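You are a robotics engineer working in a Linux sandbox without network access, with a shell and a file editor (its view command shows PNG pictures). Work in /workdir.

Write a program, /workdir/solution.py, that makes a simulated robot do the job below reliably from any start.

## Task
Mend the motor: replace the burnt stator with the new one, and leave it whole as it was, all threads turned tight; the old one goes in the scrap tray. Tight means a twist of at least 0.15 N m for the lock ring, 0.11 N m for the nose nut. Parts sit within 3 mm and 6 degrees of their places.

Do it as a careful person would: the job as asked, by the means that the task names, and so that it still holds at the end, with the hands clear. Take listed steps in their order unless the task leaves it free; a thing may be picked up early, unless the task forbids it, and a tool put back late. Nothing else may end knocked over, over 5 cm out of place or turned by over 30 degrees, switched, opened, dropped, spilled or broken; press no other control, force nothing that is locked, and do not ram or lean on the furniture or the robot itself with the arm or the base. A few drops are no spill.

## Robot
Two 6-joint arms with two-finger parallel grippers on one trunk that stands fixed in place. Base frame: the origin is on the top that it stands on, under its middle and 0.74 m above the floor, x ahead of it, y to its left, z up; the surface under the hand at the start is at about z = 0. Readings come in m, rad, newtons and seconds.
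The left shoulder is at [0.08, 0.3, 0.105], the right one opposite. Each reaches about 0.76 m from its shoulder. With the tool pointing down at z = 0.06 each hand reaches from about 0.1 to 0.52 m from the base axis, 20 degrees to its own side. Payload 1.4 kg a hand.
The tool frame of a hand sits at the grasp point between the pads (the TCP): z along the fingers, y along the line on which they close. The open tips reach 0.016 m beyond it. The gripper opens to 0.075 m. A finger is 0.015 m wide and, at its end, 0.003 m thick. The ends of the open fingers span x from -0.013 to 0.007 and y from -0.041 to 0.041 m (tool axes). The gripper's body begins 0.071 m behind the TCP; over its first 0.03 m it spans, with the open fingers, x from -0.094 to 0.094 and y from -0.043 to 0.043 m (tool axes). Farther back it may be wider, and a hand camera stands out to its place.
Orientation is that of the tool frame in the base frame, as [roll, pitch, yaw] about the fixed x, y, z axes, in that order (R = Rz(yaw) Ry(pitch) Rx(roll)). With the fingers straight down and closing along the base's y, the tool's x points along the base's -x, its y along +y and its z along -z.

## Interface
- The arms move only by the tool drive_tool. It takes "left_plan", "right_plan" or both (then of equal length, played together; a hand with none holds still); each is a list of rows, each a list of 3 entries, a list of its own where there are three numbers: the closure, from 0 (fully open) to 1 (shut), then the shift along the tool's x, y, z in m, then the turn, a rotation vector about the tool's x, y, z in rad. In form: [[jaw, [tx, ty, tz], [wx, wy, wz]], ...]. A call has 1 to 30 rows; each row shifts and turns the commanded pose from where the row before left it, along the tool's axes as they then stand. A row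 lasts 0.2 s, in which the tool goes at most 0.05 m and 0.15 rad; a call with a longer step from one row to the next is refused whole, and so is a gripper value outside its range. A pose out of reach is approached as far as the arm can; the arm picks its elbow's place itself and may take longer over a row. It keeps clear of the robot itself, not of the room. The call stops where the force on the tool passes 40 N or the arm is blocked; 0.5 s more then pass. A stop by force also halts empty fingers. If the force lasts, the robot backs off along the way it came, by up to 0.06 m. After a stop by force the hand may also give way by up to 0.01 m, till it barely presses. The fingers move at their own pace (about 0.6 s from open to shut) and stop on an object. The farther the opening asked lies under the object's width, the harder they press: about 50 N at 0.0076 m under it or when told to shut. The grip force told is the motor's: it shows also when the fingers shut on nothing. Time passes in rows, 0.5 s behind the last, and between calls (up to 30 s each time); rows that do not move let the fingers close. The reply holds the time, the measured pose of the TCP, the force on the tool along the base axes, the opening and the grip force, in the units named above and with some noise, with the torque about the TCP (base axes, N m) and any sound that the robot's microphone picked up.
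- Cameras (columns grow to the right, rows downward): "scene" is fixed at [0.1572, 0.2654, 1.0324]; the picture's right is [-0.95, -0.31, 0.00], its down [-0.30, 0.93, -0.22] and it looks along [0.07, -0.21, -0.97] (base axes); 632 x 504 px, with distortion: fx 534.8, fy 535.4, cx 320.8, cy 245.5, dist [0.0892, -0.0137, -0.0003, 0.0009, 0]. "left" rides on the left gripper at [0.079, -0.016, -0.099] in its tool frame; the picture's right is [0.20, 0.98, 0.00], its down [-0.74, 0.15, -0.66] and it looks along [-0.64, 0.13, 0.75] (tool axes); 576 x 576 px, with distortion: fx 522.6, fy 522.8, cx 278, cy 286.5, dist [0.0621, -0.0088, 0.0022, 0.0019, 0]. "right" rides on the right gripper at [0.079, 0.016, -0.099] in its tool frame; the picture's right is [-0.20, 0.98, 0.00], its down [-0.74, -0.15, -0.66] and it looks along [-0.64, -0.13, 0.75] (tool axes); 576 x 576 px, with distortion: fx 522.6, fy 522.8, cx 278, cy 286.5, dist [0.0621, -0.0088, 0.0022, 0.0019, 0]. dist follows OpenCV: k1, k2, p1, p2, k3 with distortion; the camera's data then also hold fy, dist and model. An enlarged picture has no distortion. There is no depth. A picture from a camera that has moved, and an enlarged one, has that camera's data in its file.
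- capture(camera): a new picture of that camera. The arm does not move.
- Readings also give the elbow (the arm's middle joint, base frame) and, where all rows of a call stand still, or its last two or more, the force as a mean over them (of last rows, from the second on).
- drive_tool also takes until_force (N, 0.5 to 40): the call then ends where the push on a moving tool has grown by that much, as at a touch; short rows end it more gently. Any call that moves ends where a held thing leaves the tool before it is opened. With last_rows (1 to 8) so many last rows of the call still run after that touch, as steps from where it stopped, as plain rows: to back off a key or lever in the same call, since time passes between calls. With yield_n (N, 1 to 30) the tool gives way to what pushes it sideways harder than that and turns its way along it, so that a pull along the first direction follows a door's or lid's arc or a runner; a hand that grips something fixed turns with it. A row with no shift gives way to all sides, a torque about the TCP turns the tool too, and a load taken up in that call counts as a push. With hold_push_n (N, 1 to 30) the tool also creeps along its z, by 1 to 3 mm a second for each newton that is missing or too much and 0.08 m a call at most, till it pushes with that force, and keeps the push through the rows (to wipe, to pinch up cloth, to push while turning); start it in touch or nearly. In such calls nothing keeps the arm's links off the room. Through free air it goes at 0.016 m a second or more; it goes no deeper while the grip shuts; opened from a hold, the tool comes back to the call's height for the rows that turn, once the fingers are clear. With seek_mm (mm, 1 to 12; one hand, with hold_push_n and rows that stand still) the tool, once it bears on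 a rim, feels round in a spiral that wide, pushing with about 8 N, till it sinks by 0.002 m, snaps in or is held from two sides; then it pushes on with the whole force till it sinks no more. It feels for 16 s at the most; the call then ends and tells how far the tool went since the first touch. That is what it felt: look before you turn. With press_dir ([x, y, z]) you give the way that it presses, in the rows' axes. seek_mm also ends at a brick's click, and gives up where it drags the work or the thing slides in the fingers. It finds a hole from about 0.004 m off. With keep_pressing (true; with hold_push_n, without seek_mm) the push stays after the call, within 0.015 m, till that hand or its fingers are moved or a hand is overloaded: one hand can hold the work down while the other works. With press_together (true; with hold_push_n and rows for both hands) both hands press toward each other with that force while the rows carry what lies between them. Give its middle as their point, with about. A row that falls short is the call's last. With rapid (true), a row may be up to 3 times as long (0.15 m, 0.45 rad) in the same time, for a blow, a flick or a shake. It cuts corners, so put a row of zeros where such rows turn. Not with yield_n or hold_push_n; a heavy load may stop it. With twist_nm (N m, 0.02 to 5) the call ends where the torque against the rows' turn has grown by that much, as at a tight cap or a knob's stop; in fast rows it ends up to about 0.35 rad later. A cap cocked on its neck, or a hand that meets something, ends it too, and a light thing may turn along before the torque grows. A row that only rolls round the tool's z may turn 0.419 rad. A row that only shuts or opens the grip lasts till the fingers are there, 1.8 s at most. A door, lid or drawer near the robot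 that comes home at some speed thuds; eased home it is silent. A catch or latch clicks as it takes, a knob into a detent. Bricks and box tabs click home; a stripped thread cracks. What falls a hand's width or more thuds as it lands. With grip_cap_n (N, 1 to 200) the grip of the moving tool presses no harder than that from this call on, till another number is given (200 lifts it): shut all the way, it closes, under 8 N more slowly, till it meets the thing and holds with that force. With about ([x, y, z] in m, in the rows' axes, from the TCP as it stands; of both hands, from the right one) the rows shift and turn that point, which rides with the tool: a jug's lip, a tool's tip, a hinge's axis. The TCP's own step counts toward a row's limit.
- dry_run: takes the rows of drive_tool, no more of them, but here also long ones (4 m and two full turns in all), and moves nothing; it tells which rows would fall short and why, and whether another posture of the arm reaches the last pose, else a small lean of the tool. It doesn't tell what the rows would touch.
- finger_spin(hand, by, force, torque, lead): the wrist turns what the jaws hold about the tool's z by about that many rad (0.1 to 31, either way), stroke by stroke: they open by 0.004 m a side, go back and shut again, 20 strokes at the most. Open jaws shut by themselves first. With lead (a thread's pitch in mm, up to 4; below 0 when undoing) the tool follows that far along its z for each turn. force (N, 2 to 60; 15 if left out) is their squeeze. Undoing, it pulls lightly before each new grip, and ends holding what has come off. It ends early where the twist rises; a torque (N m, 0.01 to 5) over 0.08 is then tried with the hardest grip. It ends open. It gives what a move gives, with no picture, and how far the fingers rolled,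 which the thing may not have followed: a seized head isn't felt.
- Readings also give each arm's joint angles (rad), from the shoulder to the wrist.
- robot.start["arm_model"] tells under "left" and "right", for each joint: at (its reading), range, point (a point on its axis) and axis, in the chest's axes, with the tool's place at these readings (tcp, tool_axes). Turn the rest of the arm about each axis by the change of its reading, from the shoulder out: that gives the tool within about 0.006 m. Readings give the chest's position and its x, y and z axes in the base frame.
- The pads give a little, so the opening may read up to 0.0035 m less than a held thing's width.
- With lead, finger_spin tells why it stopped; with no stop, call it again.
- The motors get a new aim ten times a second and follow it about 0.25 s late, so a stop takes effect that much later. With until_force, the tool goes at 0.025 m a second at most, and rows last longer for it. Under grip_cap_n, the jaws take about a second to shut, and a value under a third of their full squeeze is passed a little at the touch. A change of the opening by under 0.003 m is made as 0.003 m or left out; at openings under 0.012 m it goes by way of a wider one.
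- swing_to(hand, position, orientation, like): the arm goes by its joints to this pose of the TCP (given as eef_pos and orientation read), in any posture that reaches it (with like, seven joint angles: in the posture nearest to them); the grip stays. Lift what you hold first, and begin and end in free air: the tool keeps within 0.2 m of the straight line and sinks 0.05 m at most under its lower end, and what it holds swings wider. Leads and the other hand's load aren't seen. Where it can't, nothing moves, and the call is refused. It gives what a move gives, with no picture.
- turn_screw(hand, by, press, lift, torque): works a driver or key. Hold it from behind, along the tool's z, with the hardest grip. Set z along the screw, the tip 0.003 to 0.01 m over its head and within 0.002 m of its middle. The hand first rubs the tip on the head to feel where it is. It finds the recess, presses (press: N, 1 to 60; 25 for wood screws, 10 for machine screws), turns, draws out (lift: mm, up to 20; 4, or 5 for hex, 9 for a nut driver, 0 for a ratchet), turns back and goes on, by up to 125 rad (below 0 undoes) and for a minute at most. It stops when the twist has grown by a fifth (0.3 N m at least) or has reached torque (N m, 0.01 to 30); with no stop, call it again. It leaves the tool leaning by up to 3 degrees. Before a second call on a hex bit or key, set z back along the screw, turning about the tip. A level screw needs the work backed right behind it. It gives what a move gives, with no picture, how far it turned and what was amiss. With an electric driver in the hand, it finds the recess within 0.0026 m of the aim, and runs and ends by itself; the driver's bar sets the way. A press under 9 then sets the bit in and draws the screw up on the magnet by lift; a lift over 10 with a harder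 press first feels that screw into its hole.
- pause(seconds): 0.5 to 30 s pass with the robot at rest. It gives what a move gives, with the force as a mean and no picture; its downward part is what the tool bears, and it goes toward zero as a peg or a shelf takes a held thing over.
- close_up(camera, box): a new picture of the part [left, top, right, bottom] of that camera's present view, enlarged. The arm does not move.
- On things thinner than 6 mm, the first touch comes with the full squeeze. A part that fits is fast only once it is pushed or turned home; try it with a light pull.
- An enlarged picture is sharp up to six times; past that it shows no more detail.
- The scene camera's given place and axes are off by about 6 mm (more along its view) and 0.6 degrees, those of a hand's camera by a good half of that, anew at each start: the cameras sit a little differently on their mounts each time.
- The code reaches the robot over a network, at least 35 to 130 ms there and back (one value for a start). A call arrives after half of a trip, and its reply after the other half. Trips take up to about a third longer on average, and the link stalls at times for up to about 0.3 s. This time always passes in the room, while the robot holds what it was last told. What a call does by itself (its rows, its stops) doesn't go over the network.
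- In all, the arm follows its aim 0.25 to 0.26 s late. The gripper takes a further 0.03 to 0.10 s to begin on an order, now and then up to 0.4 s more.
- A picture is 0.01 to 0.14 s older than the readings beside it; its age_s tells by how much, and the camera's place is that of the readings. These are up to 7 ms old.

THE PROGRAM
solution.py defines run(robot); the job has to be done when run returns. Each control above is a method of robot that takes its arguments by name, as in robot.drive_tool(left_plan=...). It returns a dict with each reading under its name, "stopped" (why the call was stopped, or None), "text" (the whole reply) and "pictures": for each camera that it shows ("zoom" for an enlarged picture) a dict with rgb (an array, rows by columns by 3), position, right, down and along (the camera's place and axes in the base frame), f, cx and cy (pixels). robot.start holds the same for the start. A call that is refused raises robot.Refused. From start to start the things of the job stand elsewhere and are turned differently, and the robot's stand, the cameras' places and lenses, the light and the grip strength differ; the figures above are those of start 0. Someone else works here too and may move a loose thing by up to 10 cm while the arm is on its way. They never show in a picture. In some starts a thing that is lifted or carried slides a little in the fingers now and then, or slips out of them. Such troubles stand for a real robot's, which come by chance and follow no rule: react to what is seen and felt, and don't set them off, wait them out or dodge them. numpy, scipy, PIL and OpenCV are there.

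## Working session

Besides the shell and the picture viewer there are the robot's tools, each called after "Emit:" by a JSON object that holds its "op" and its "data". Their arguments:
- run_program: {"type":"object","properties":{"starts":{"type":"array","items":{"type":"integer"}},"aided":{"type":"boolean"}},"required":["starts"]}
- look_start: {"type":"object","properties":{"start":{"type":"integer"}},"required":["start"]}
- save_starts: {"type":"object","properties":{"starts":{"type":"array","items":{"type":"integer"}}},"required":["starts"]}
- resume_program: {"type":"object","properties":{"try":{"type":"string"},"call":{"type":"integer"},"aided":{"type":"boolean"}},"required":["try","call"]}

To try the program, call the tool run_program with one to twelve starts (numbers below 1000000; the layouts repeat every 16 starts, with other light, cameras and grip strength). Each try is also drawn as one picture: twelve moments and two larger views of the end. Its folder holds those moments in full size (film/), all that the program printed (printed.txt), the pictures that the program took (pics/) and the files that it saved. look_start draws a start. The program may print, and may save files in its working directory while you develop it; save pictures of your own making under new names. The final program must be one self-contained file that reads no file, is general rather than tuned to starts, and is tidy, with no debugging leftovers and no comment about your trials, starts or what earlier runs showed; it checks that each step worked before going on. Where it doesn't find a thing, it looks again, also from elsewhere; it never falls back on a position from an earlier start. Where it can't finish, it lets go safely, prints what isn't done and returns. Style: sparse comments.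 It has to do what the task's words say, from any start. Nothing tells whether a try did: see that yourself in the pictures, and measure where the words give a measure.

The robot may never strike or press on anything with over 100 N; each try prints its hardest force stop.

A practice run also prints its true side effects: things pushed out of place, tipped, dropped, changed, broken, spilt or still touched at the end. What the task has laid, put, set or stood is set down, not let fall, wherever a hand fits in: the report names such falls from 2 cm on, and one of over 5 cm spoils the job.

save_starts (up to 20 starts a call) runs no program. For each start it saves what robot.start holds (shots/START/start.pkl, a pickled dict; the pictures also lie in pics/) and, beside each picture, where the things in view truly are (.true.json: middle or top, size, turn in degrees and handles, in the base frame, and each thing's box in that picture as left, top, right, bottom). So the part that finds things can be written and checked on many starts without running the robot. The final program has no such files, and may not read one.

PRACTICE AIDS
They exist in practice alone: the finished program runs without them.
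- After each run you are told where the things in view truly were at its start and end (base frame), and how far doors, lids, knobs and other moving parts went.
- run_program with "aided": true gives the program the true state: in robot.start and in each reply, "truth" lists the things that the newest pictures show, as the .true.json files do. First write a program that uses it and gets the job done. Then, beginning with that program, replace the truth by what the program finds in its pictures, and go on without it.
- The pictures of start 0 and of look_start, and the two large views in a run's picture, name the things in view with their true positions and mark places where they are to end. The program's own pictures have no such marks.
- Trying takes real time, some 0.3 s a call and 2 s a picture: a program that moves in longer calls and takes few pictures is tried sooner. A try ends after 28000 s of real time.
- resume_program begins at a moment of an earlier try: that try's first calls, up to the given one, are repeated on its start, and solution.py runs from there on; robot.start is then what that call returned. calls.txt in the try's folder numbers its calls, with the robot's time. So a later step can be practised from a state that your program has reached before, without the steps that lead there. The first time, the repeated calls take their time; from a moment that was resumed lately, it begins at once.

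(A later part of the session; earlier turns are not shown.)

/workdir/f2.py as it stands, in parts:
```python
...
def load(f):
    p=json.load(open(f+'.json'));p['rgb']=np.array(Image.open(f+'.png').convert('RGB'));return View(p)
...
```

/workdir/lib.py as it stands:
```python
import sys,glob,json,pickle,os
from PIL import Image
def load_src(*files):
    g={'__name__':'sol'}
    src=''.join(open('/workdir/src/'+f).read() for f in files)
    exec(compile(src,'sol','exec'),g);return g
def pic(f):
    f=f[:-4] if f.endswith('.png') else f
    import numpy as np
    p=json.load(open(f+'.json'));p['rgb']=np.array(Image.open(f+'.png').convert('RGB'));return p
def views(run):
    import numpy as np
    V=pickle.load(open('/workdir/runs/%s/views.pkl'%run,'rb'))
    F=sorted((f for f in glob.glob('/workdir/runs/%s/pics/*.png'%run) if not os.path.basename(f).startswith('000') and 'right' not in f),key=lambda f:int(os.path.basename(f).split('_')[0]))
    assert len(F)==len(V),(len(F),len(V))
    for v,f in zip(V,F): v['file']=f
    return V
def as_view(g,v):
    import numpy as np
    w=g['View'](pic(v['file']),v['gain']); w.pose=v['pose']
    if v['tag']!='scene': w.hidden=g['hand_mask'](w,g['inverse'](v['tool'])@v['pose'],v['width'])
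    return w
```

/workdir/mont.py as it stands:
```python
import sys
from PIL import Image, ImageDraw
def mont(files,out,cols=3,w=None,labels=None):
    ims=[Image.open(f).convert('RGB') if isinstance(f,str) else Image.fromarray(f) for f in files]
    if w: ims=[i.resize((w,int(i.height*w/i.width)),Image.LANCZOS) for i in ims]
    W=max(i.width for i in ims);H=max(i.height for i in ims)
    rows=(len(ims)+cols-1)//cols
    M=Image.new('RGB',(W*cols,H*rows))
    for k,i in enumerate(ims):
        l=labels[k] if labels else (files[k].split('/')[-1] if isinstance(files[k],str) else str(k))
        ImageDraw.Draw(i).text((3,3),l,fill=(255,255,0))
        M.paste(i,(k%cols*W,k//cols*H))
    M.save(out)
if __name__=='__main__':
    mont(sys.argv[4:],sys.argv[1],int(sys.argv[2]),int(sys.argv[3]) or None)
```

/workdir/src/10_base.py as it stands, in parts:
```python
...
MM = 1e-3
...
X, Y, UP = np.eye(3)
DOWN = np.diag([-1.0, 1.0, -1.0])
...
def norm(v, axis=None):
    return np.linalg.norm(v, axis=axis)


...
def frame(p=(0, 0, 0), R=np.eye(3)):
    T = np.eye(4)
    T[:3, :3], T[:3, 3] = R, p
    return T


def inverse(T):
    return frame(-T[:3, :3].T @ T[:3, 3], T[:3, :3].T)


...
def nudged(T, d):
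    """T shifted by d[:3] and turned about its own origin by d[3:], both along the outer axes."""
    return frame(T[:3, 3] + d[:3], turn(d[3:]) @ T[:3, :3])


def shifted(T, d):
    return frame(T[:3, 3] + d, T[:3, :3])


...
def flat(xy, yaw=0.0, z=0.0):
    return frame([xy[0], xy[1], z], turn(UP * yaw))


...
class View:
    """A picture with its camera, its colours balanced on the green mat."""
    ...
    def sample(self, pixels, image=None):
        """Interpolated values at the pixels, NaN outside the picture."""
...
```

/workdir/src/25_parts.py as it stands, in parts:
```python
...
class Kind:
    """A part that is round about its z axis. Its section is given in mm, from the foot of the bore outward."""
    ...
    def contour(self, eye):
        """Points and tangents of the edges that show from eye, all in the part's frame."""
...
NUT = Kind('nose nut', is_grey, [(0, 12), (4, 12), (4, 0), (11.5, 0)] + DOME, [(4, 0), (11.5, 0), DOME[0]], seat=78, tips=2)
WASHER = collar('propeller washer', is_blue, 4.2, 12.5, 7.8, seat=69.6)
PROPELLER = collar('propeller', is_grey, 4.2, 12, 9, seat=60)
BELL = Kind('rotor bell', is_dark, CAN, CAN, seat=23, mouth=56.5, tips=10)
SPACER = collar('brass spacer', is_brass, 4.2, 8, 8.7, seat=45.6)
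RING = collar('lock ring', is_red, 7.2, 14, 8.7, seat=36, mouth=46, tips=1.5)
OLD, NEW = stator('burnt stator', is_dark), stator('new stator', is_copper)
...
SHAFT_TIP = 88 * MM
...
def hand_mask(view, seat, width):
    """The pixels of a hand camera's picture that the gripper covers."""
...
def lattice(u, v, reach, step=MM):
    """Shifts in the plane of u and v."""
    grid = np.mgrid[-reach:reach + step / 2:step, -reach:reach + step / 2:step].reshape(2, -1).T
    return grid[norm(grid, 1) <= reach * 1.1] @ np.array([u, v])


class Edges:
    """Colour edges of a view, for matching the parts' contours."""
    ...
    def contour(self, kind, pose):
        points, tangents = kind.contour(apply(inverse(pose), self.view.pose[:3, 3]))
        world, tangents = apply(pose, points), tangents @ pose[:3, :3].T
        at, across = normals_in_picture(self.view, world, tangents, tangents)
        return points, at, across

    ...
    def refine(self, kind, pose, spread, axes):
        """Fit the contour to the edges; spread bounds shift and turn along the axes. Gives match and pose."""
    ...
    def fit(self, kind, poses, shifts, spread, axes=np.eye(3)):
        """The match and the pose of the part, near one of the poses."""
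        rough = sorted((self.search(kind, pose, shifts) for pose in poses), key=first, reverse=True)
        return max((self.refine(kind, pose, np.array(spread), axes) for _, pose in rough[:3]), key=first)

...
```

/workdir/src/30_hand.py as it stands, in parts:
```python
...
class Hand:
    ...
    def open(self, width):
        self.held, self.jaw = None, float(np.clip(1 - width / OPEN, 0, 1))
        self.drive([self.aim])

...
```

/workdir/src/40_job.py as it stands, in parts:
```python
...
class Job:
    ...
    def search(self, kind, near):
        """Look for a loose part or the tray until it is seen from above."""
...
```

View /workdir/tmp/m.png

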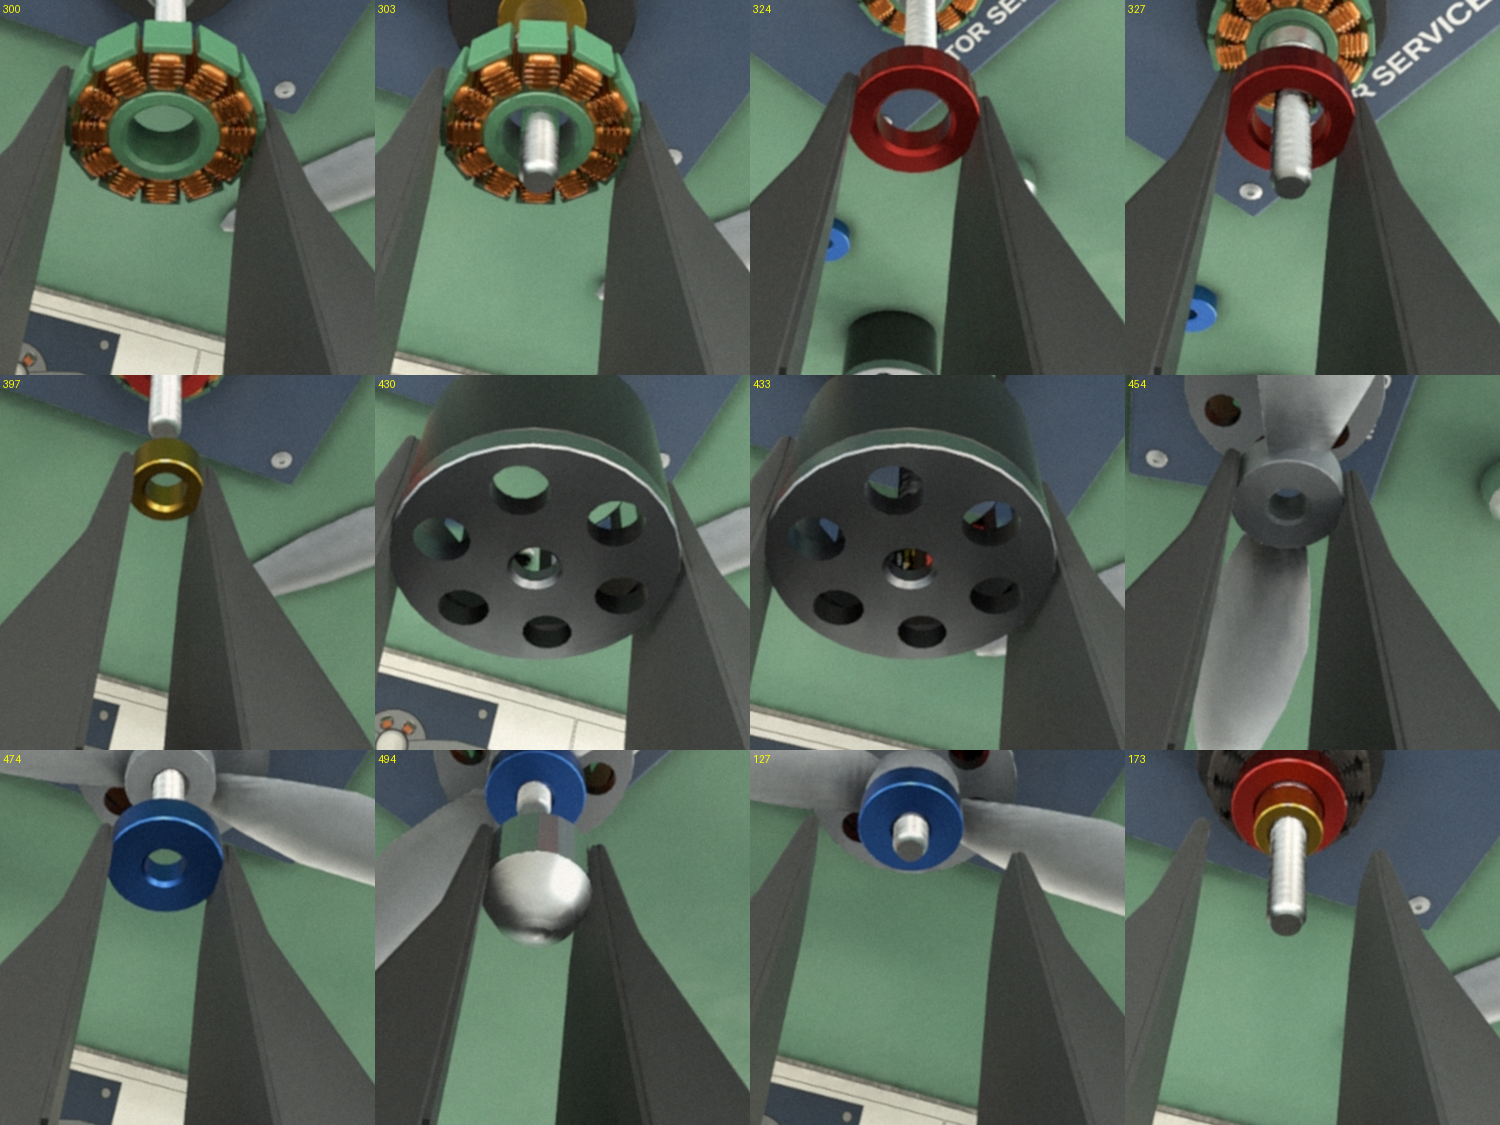

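```bash
cd /workdir && cat > e1.py <<'E'
from lib import *
import numpy as np
g=load_src('10_base.py','20_plate.py','25_parts.py','30_hand.py','40_job.py');globals().update(g)
np.set_printoptions(linewidth=220,suppress=True,precision=1)
K={k.name:k for k in (NUT,WASHER,PROPELLER,BELL,SPACER,RING,OLD,NEW)}
for run in sys.argv[1:]:
  for v in views(run):
    if v['tag']!='inspect':continue
    kind=K[v['name']];w=as_view(g,v);E=Edges(w);axis=v['motor'][:2,3]
    rises=np.arange(-3*MM,SHAFT_TIP+MM-kind.seat,MM/2)
    out=[]
    for lat,sp in ((MM,0.5*MM),(0.5*MM,0.1*MM),(0.0,0.02*MM)):
        sh=(lattice(X,Y,lat,max(lat,1e-4))+UP*rises[:,None,None]).reshape(-1,3)
        m,p=E.fit(kind,[flat(axis,0,kind.seat)],sh,[sp,sp,2*MM]+[0.005]*3)
        out.append('%.2f %s'%(m,(p[:3,3]-np.r_[axis,kind.seat])*1e3))
    print(v['n'],kind.name[-9:].ljust(9),' | '.join(o.ljust(22) for o in out))
E
python3 e1.py 020_start19 020_start8
```

```text
37 nose nut  0.65 [-0.1  0.1  0.4]  | 0.64 [-0.   0.   0.1]  | 0.66 [-0.   0.   0.1] 
127 er washer 0.49 [-0.1 -0.  -1.2]  | 0.53 [-0.  -0.  -1.4]  | 0.53 [-0.  -0.  -1.4] 
141 propeller 0.55 [-0.5 -0.3  0.5]  | 0.44 [-0.   0.   0.4]  | 0.43 [-0.   0.   0.3] 
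157 otor bell 0.57 [-0.1 -0.  -0. ]  | 0.52 [ 0.1 -0.5 -0.7]  | 0.61 [-0.  -0.  -0.1] 
173 ss spacer 0.45 [ 1.1 -0.1 -2.1]  | 0.38 [ 0.   0.5 -0. ]  | 0.45 [-0.   0.  -0.8] 
179 ss spacer 0.48 [-0.9  0.2  0.3]  | 0.36 [-0.   0.5 -0.9]  | 0.49 [-0. -0. -1.]    
181 ss spacer 0.49 [ 1.1 -0.1 -1.9]  | 0.46 [ 0.   0.  -0.5]  | 0.41 [ 0.   0.  -0.4] 
187 ss spacer 0.45 [ 0.  -0.  -1.2]  | 0.45 [-0.  -0.  -1.2]  | 0.45 [-0.  -0.  -1.1] 
189 ss spacer 0.33 [ 0.   0.7 -0.7]  | 0.39 [ 0.  -0.5 -0.8]  | 0.44 [ 0.  0. -1.]    
205 lock ring 0.51 [ 0.9 -0.1 -2.2]  | 0.48 [-0.5  0.1 -0.2]  | 0.49 [-0.   0.  -1.1] 
212 lock ring 0.48 [-0.8  0.3  0.2]  | 0.44 [ 0.  -0.4 -1.2]  | 0.49 [-0.   0.  -1.2] 
214 lock ring 0.53 [-0.8  0.3  0.4]  | 0.42 [ 0.  -0.5 -1. ]  | 0.51 [-0.   0.  -0.9] 
266 nt stator 0.47 [-0.  -0.  -0.4]  | 0.49 [-0.  -0.  -0.4]  | 0.47 [-0.  -0.  -0.4] 
312 ew stator 0.42 [ 0.6  0.1 -0.8]  | 0.41 [-0.   0.5  0.2]  | 0.41 [ 0.   0.  -0.1] 
385 lock ring 0.52 [-0.7  0.  -0.3]  | 0.55 [-0.5  0.  -0.6]  | 0.55 [ 0.  -0.  -1.1] 
406 ss spacer 0.48 [ 1.1 -0.2 -2.2]  | 0.44 [ 0.   0.5 -0.7]  | 0.50 [-0.  -0.  -0.3] 
409 ss spacer 0.45 [ 0.3 -0.5 -1.8]  | 0.48 [ 0.  -0.5 -1.6]  | 0.50 [ 0.  0. -2.]    
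412 ss spacer 0.40 [ 0.3 -0.7 -2.2]  | 0.51 [ 0.  0. -2.]     | 0.50 [ 0.  0. -2.]    
415 ss spacer 0.49 [-0.9  0.3 -0.3]  | 0.44 [ 0.  -0.5 -1.7]  | 0.52 [ 0.   0.  -1.9] 
418 ss spacer 0.46 [-0.9  0.2 -0.3]  | 0.37 [ 0.  -0.5 -2.2]  | 0.49 [ 0.   0.  -1.9] 
442 otor bell 0.62 [ 0.7  0.  -0.9]  | 0.57 [ 0.6  0.  -0.7]  | 0.46 [ 0.   0.  -0.2] 
463 propeller 0.63 [ 0.  -0.2  0.6]  | 0.61 [ 0.  -0.   0.3]  | 0.63 [ 0.  -0.   0.3] 
483 er washer 0.57 [ 0.1 -0.1 -1.6]  | 0.44 [ 0.5 -0.  -2.1]  | 0.53 [-0.  -0.  -1.6] 
583 nose nut  0.66 [-0.9  0.2  2.4]  | 0.45 [ 0.  -0.5 -0. ]  | 0.64 [-0.   0.   0.6] 
586 nose nut  0.74 [-0.2  0.   0.4]  | 0.54 [ 0.5 -0.  -0.9]  | 0.66 [-0. -0.  0.]    
608 nose nut  0.57 [-0.1  0.   0.5]  | 0.51 [ 0.  -0.5 -0.3]  | 0.56 [-0.   0.   0.3] 
37 nose nut  0.63 [-0.2  0.1  0.7]  | 0.55 [ 0.5 -0.  -0.8]  | 0.55 [-0.   0.   0.3] 
127 er washer 0.67 [ 0.2 -0.1 -1.3]  | 0.67 [ 0.5 -0.  -1.7]  | 0.64 [ 0.  0. -1.]    
141 propeller 0.53 [ 0.1  0.  -0.6]  | 0.55 [-0.4 -0.1 -1.1]  | 0.50 [ 0.  -0.  -0.5] 
157 otor bell 0.73 [ 0.3 -0.8 -0.5]  | 0.69 [ 0.1 -0.6 -0.2]  | 0.53 [-0.  -0.   0.2] 
173 ss spacer 0.47 [-0.9  0.1  1. ]  | 0.52 [-0.5  0.  -0.5]  | 0.56 [ 0.   0.  -1.1] 
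179 ss spacer 0.58 [ 1.  -0.  -1.7]  | 0.53 [-0.5  0.   0.1]  | 0.56 [-0.  -0.  -0.4] 
181 ss spacer 0.61 [ 0.   0.1 -1.1]  | 0.58 [ 0.   0.  -1.3]  | 0.60 [ 0.   0.  -1.2] 
197 lock ring 0.68 [-0.  -0.  -0.7]  | 0.63 [-0.5  0.  -0. ]  | 0.69 [-0.  -0.  -0.7] 
248 nt stator 0.57 [ 0.1 -0.1 -0.8]  | 0.57 [ 0.  -0.  -0.6]  | 0.56 [ 0.  -0.  -0.5] 
288 ew stator 0.49 [-0.  -0.1  0.2]  | 0.49 [-0.  -0.1  0.2]  | 0.48 [-0.  -0.   0.2] 
367 lock ring 0.56 [ 0.1  0.  -1. ]  | 0.57 [ 0.   0.  -0.9]  | 0.57 [ 0.   0.  -0.9] 
458 ss spacer 0.44 [ 0.1  1.  -2.8]  | 0.29 [-0.   0.5 -1.9]  | 0.39 [ 0.  -0.  -2.6] 
460 ss spacer 0.46 [-1.   0.1 -3.3]  | 0.39 [-0.5  0.  -3.4]  | 0.40 [-0.  -0.  -0.9] 
463 ss spacer 0.45 [-1.   0.   0.7]  | 0.41 [ 0.  -0.5 -1.3]  | 0.33 [ 0.  0. -1.]    
465 ss spacer 0.39 [ 0.  -0.1 -2.9]  | 0.42 [ 0.   0.5 -1.2]  | 0.35 [-0.  -0.  -2.8] 
476 ss spacer 0.43 [-1.1 -0.  -3. ]  | 0.38 [-0.  -0.5 -0.8]  | 0.31 [-0.   0.  -1.5] 
478 ss spacer 0.38 [-1.1 -0.1 -3. ]  | 0.38 [-0.5 -0.  -2.8]  | 0.29 [-0.  -0.  -2.8] 
```

```bash
cd /workdir && python3 - <<'E'
import pickle,numpy as np
V=pickle.load(open('runs/013_start0/views.pkl','rb'))
print(V[0].keys())
print(' '.join('%d:%s/%s/%d'%(i,v['tag'],(v['name'] or '').split(' ')[-1],v['f'][0]) for i,v in enumerate(V) if v['f'][0]>600))
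E
```

```text
dict_keys(['n', 'tag', 'name', 'rgb', 'gain', 'f', 'c', 'k', 'pose', 'tool', 'motor', 'width', 'truth'])
1:zoom/nut/1258 7:heldzoom/washer/1508 14:heldzoom/propeller/1508 21:heldzoom/bell/1508 24:zoom/spacer/1509 30:heldzoom/spacer/1508 33:zoom/ring/1509 46:heldzoom/ring/1508 54:heldzoom/stator/1508 58:zoom//1509 60:zoom/stator/1258
```

```bash
cd /workdir && python3 - <<'E'
import pickle,numpy as np
from mont import mont
V=pickle.load(open('runs/013_start0/views.pkl','rb'))
I=[1,7,14,21,24,30,33,46,54]
mont([V[i]['rgb'] for i in I],'tmp/m.png',3,500,[str(i) for i in I])
E
```

```text
(no output)
```

View /workdir/tmp/m.png

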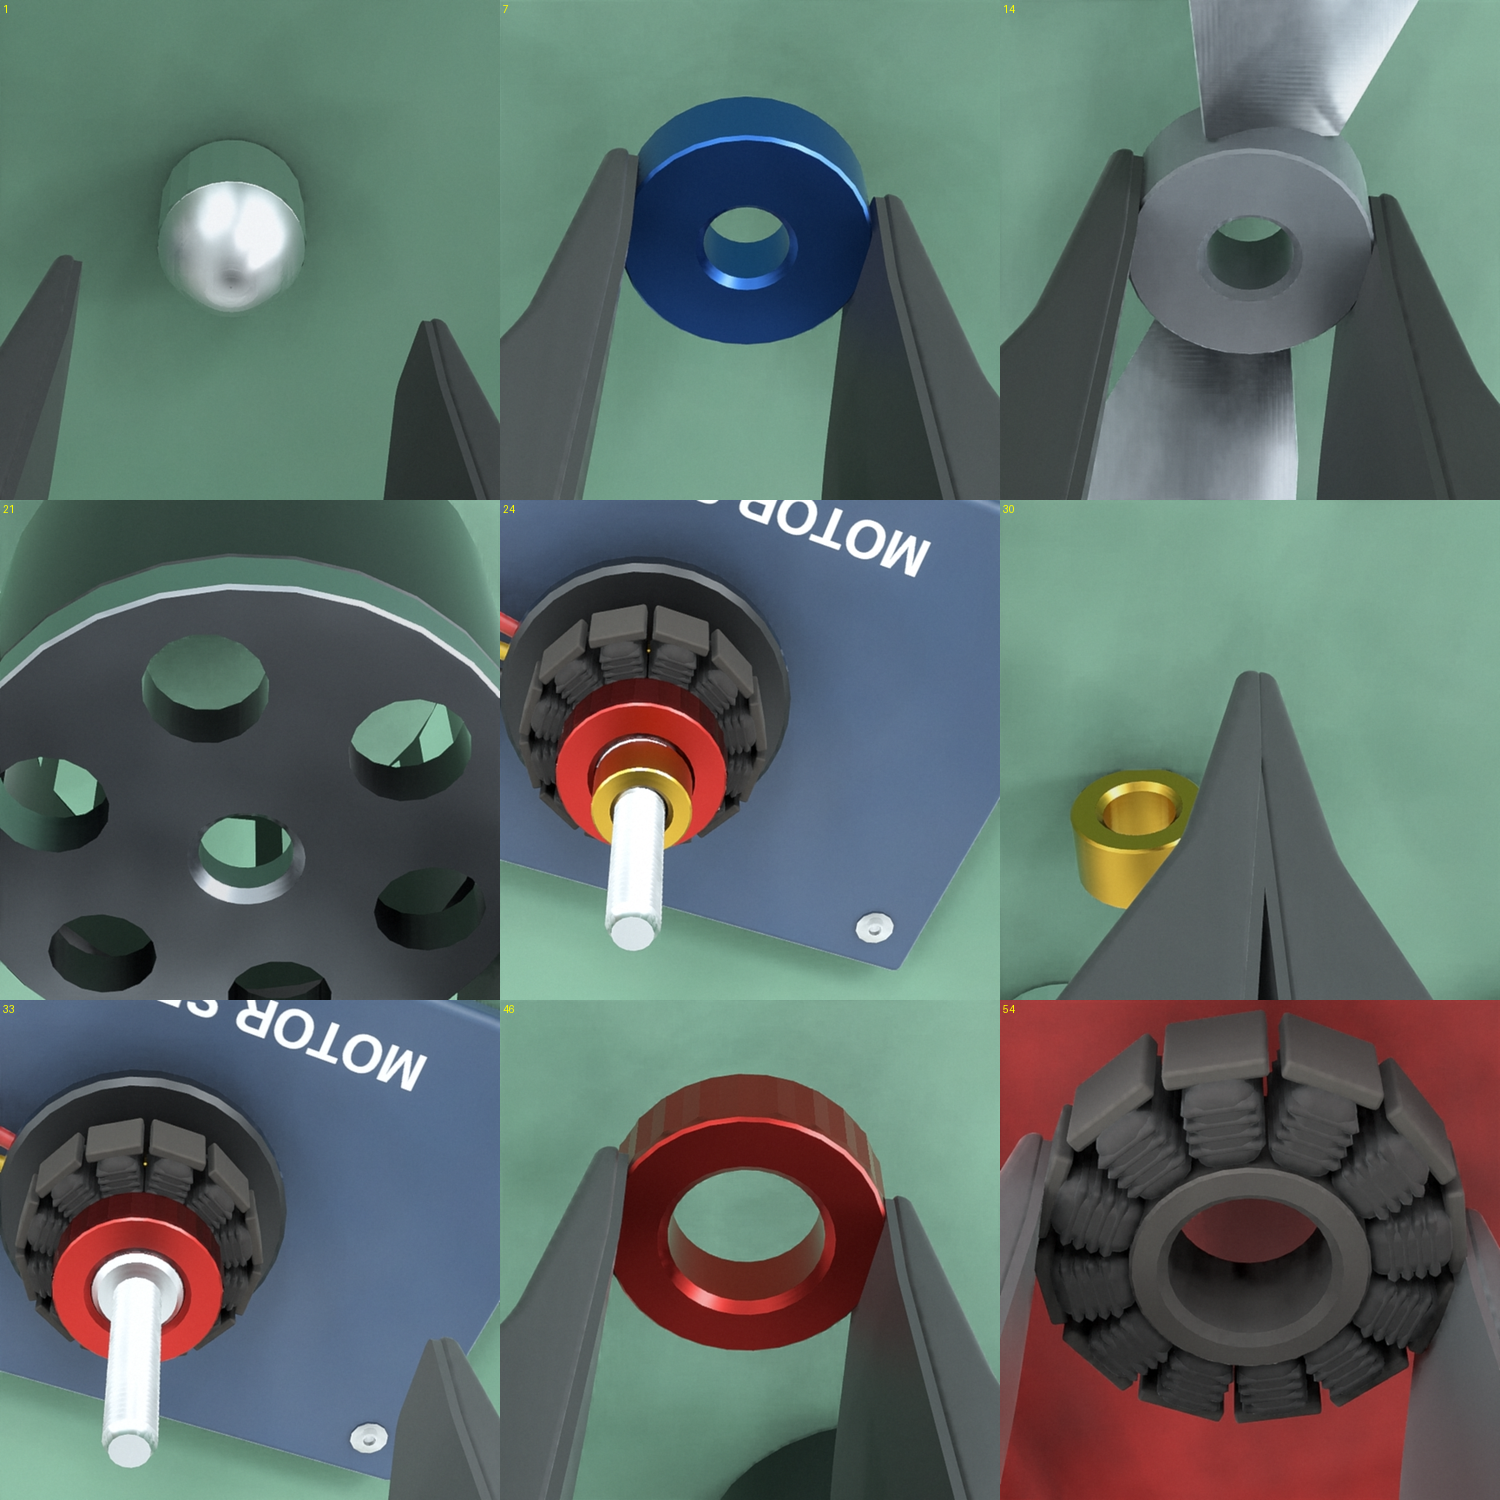

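```bash
cd /workdir && cat > e2.py <<'E'
from lib import *
from mont import mont
import numpy as np
from scipy.optimize import minimize
g=load_src('10_base.py','20_plate.py','25_parts.py','30_hand.py','40_job.py');globals().update(g)
np.set_printoptions(linewidth=220,suppress=True,precision=2)
V=pickle.load(open('runs/013_start0/views.pkl','rb'))
def mkview(v):
    p=v['pose'];w=View(dict(rgb=v['rgb'],f=v['f'][0],cx=v['c'][0],cy=v['c'][1],position=p[:3,3],right=p[:3,0],down=p[:3,1],along=p[:3,2]),v['gain'])
    w.hidden=hand_mask(w,inverse(v['tool'])@v['pose'],v['width']);return w
def col(r,h,bore,c,b):
    s=[(bore,c),(bore+c,0),(r-b,0),(r,b),(r,h-b),(r-b,h),(bore+c,h),(bore,h-c)];return Kind('x',is_red,s,s,0)
def draw(w,kind,pose):
    im=np.clip(w.rgb*1.2,0,255).astype(np.uint8);im=cv2.resize(im,None,fx=2,fy=2,interpolation=cv2.INTER_CUBIC)
    _,at,_=Edges(w).contour(kind,pose)
    for p in at: cv2.circle(im,tuple((p*2+0.5).round().astype(int)),2,(255,255,0),-1)
    c=at.mean(0).astype(int)*2;return im[max(c[1]-400,0):c[1]+400,max(c[0]-400,0):c[0]+400]
def fitdims(w,make,x0,pose,sp):
    E=Edges(w);best=None
    def model(x): return make(*x[6:]),nudged(pose,x[:6]*[MM,MM,MM,.01,.01,.01])
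    x=np.r_[np.zeros(6),x0]
    for sig in (3,2,1.2):
        t=cv2.GaussianBlur(E.tone,(0,0),sig);gx,gy=(cv2.Sobel(t,cv2.CV_32F,*o)/8 for o in((1,0),(0,1)))
        def cost(x):
            k,p=model(x);_,at,ac=E.contour(k,p);ok=w.sample(at,w.hidden)==0;at,ac=at[ok],ac[ok]
            s=norm(w.sample(at,gx)*ac[:,:1]+w.sample(at,gy)*ac[:,1:],1)*sig
            return -np.mean(np.tanh(s/0.1))+1e-3*(x[3:6]**2).sum()
        r=minimize(cost,x,method='Powell',options=dict(xtol=.01,ftol=1e-4,direc=np.eye(len(x))*0.15,maxfev=1500));x=r.x
    print(x,r.fun);return model(x)
if __name__=='__main__':
  ims=[]
  for i,r,h,bore in((7,12.5,8,4.2),(14,12,10,4.2),(46,14,8,7.2)):
    v=V[i];w=mkview(v);k=col(r,h,bore,1,.4);T=v['tool'];E=Edges(w)
    p0=T@frame([0,0,17*MM],DOWN)
    sc,p=max((E.search(k,shifted(p0,T[:3,2]*z),lattice(T[:3,0],T[:3,1],4*MM,.25*MM)) for z in np.arange(-6,6,.7)*MM),key=first)
    m,p=E.refine(k,p,np.array([2*MM]*3+[.02]*3),np.eye(3));print(sc,m,(inverse(T)@p)[:3,3]*1e3)
    k,p=fitdims(w,lambda h,bo,c,b:col(r,h,bo,c,b),[h,bore,1,.4],p,0);ims.append(draw(w,k,p));print((inverse(T)@p)[:3,3]*1e3)
  mont(ims,'tmp/m.png',3,600)
E
time python3 e2.py
```

```text
real	0m0.430s
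user	0m0.541s
sys	0m0.044s
```

View /workdir/tmp/m.png

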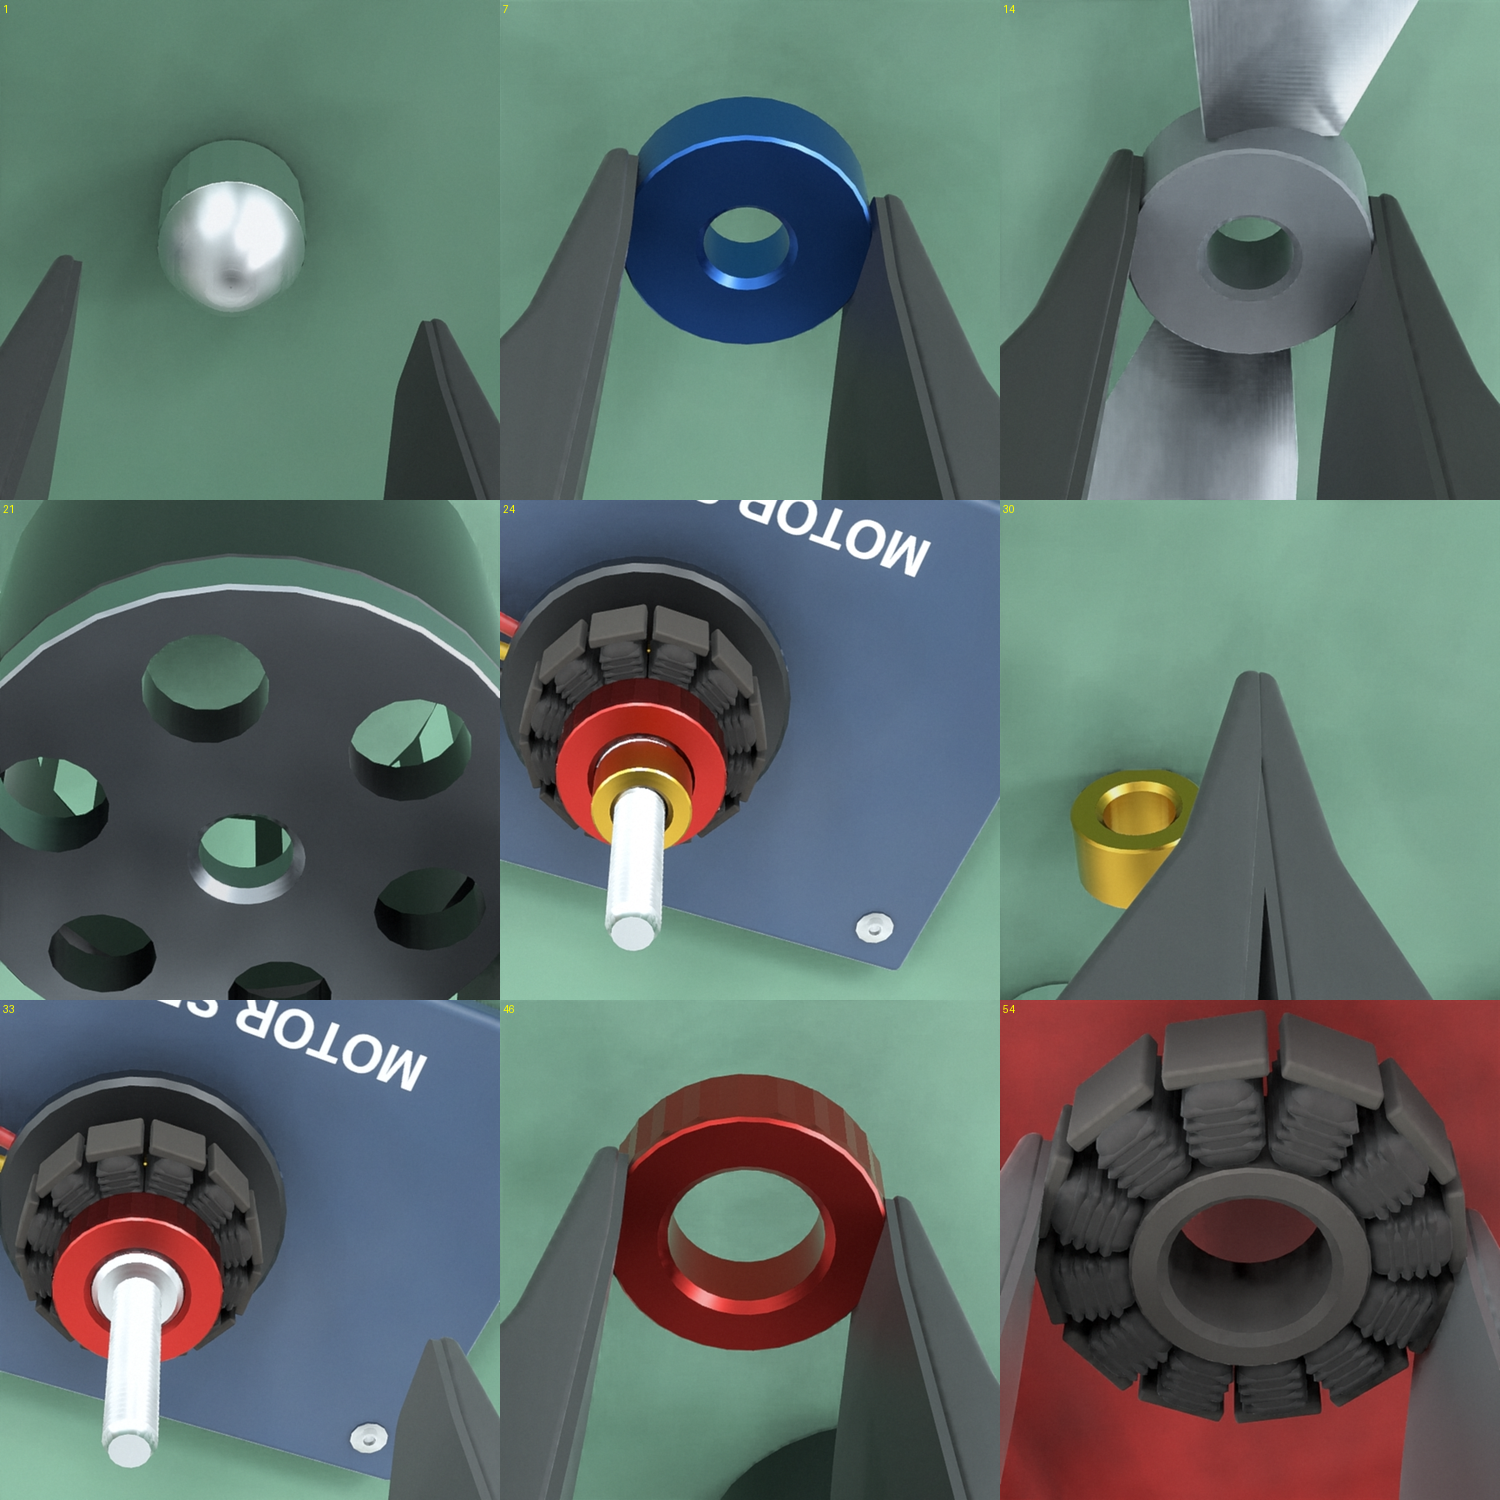

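```bash
cd /workdir && sed -i "s/exec(compile(src,'sol','exec'),g);return g/exec(compile(src,'sol','exec'),g);return {k:v for k,v in g.items() if k!='__name__'}/" lib.py && time python3 e2.py
```

```text
0.9527923182437295 0.9760287 [ 0.02  0.67 20.19]
[ 0.01  0.    0.02 -0.32  0.2  -0.19  7.93  4.26  0.79  0.26] -0.9259176888063999
[ 0.01  0.68 20.17]
0.8650304310357393 0.90651584 [ 2.33 -0.19 17.51]
[-0.01  0.07 -0.05 -0.04 -0.3  -0.21  9.88  4.18  0.87  0.3 ] -0.652381467766322
[ 2.26 -0.19 17.56]
0.7782751719156901 0.6379896 [ 1.12  0.1  19.71]
[ 0.17  0.   -0.67  0.53  2.23 -0.13  8.51  7.78  1.02  0.35] -0.943260179163796
[ 0.96  0.03 20.37]
real	0m8.616s
user	0m8.598s
sys	0m0.148s
```

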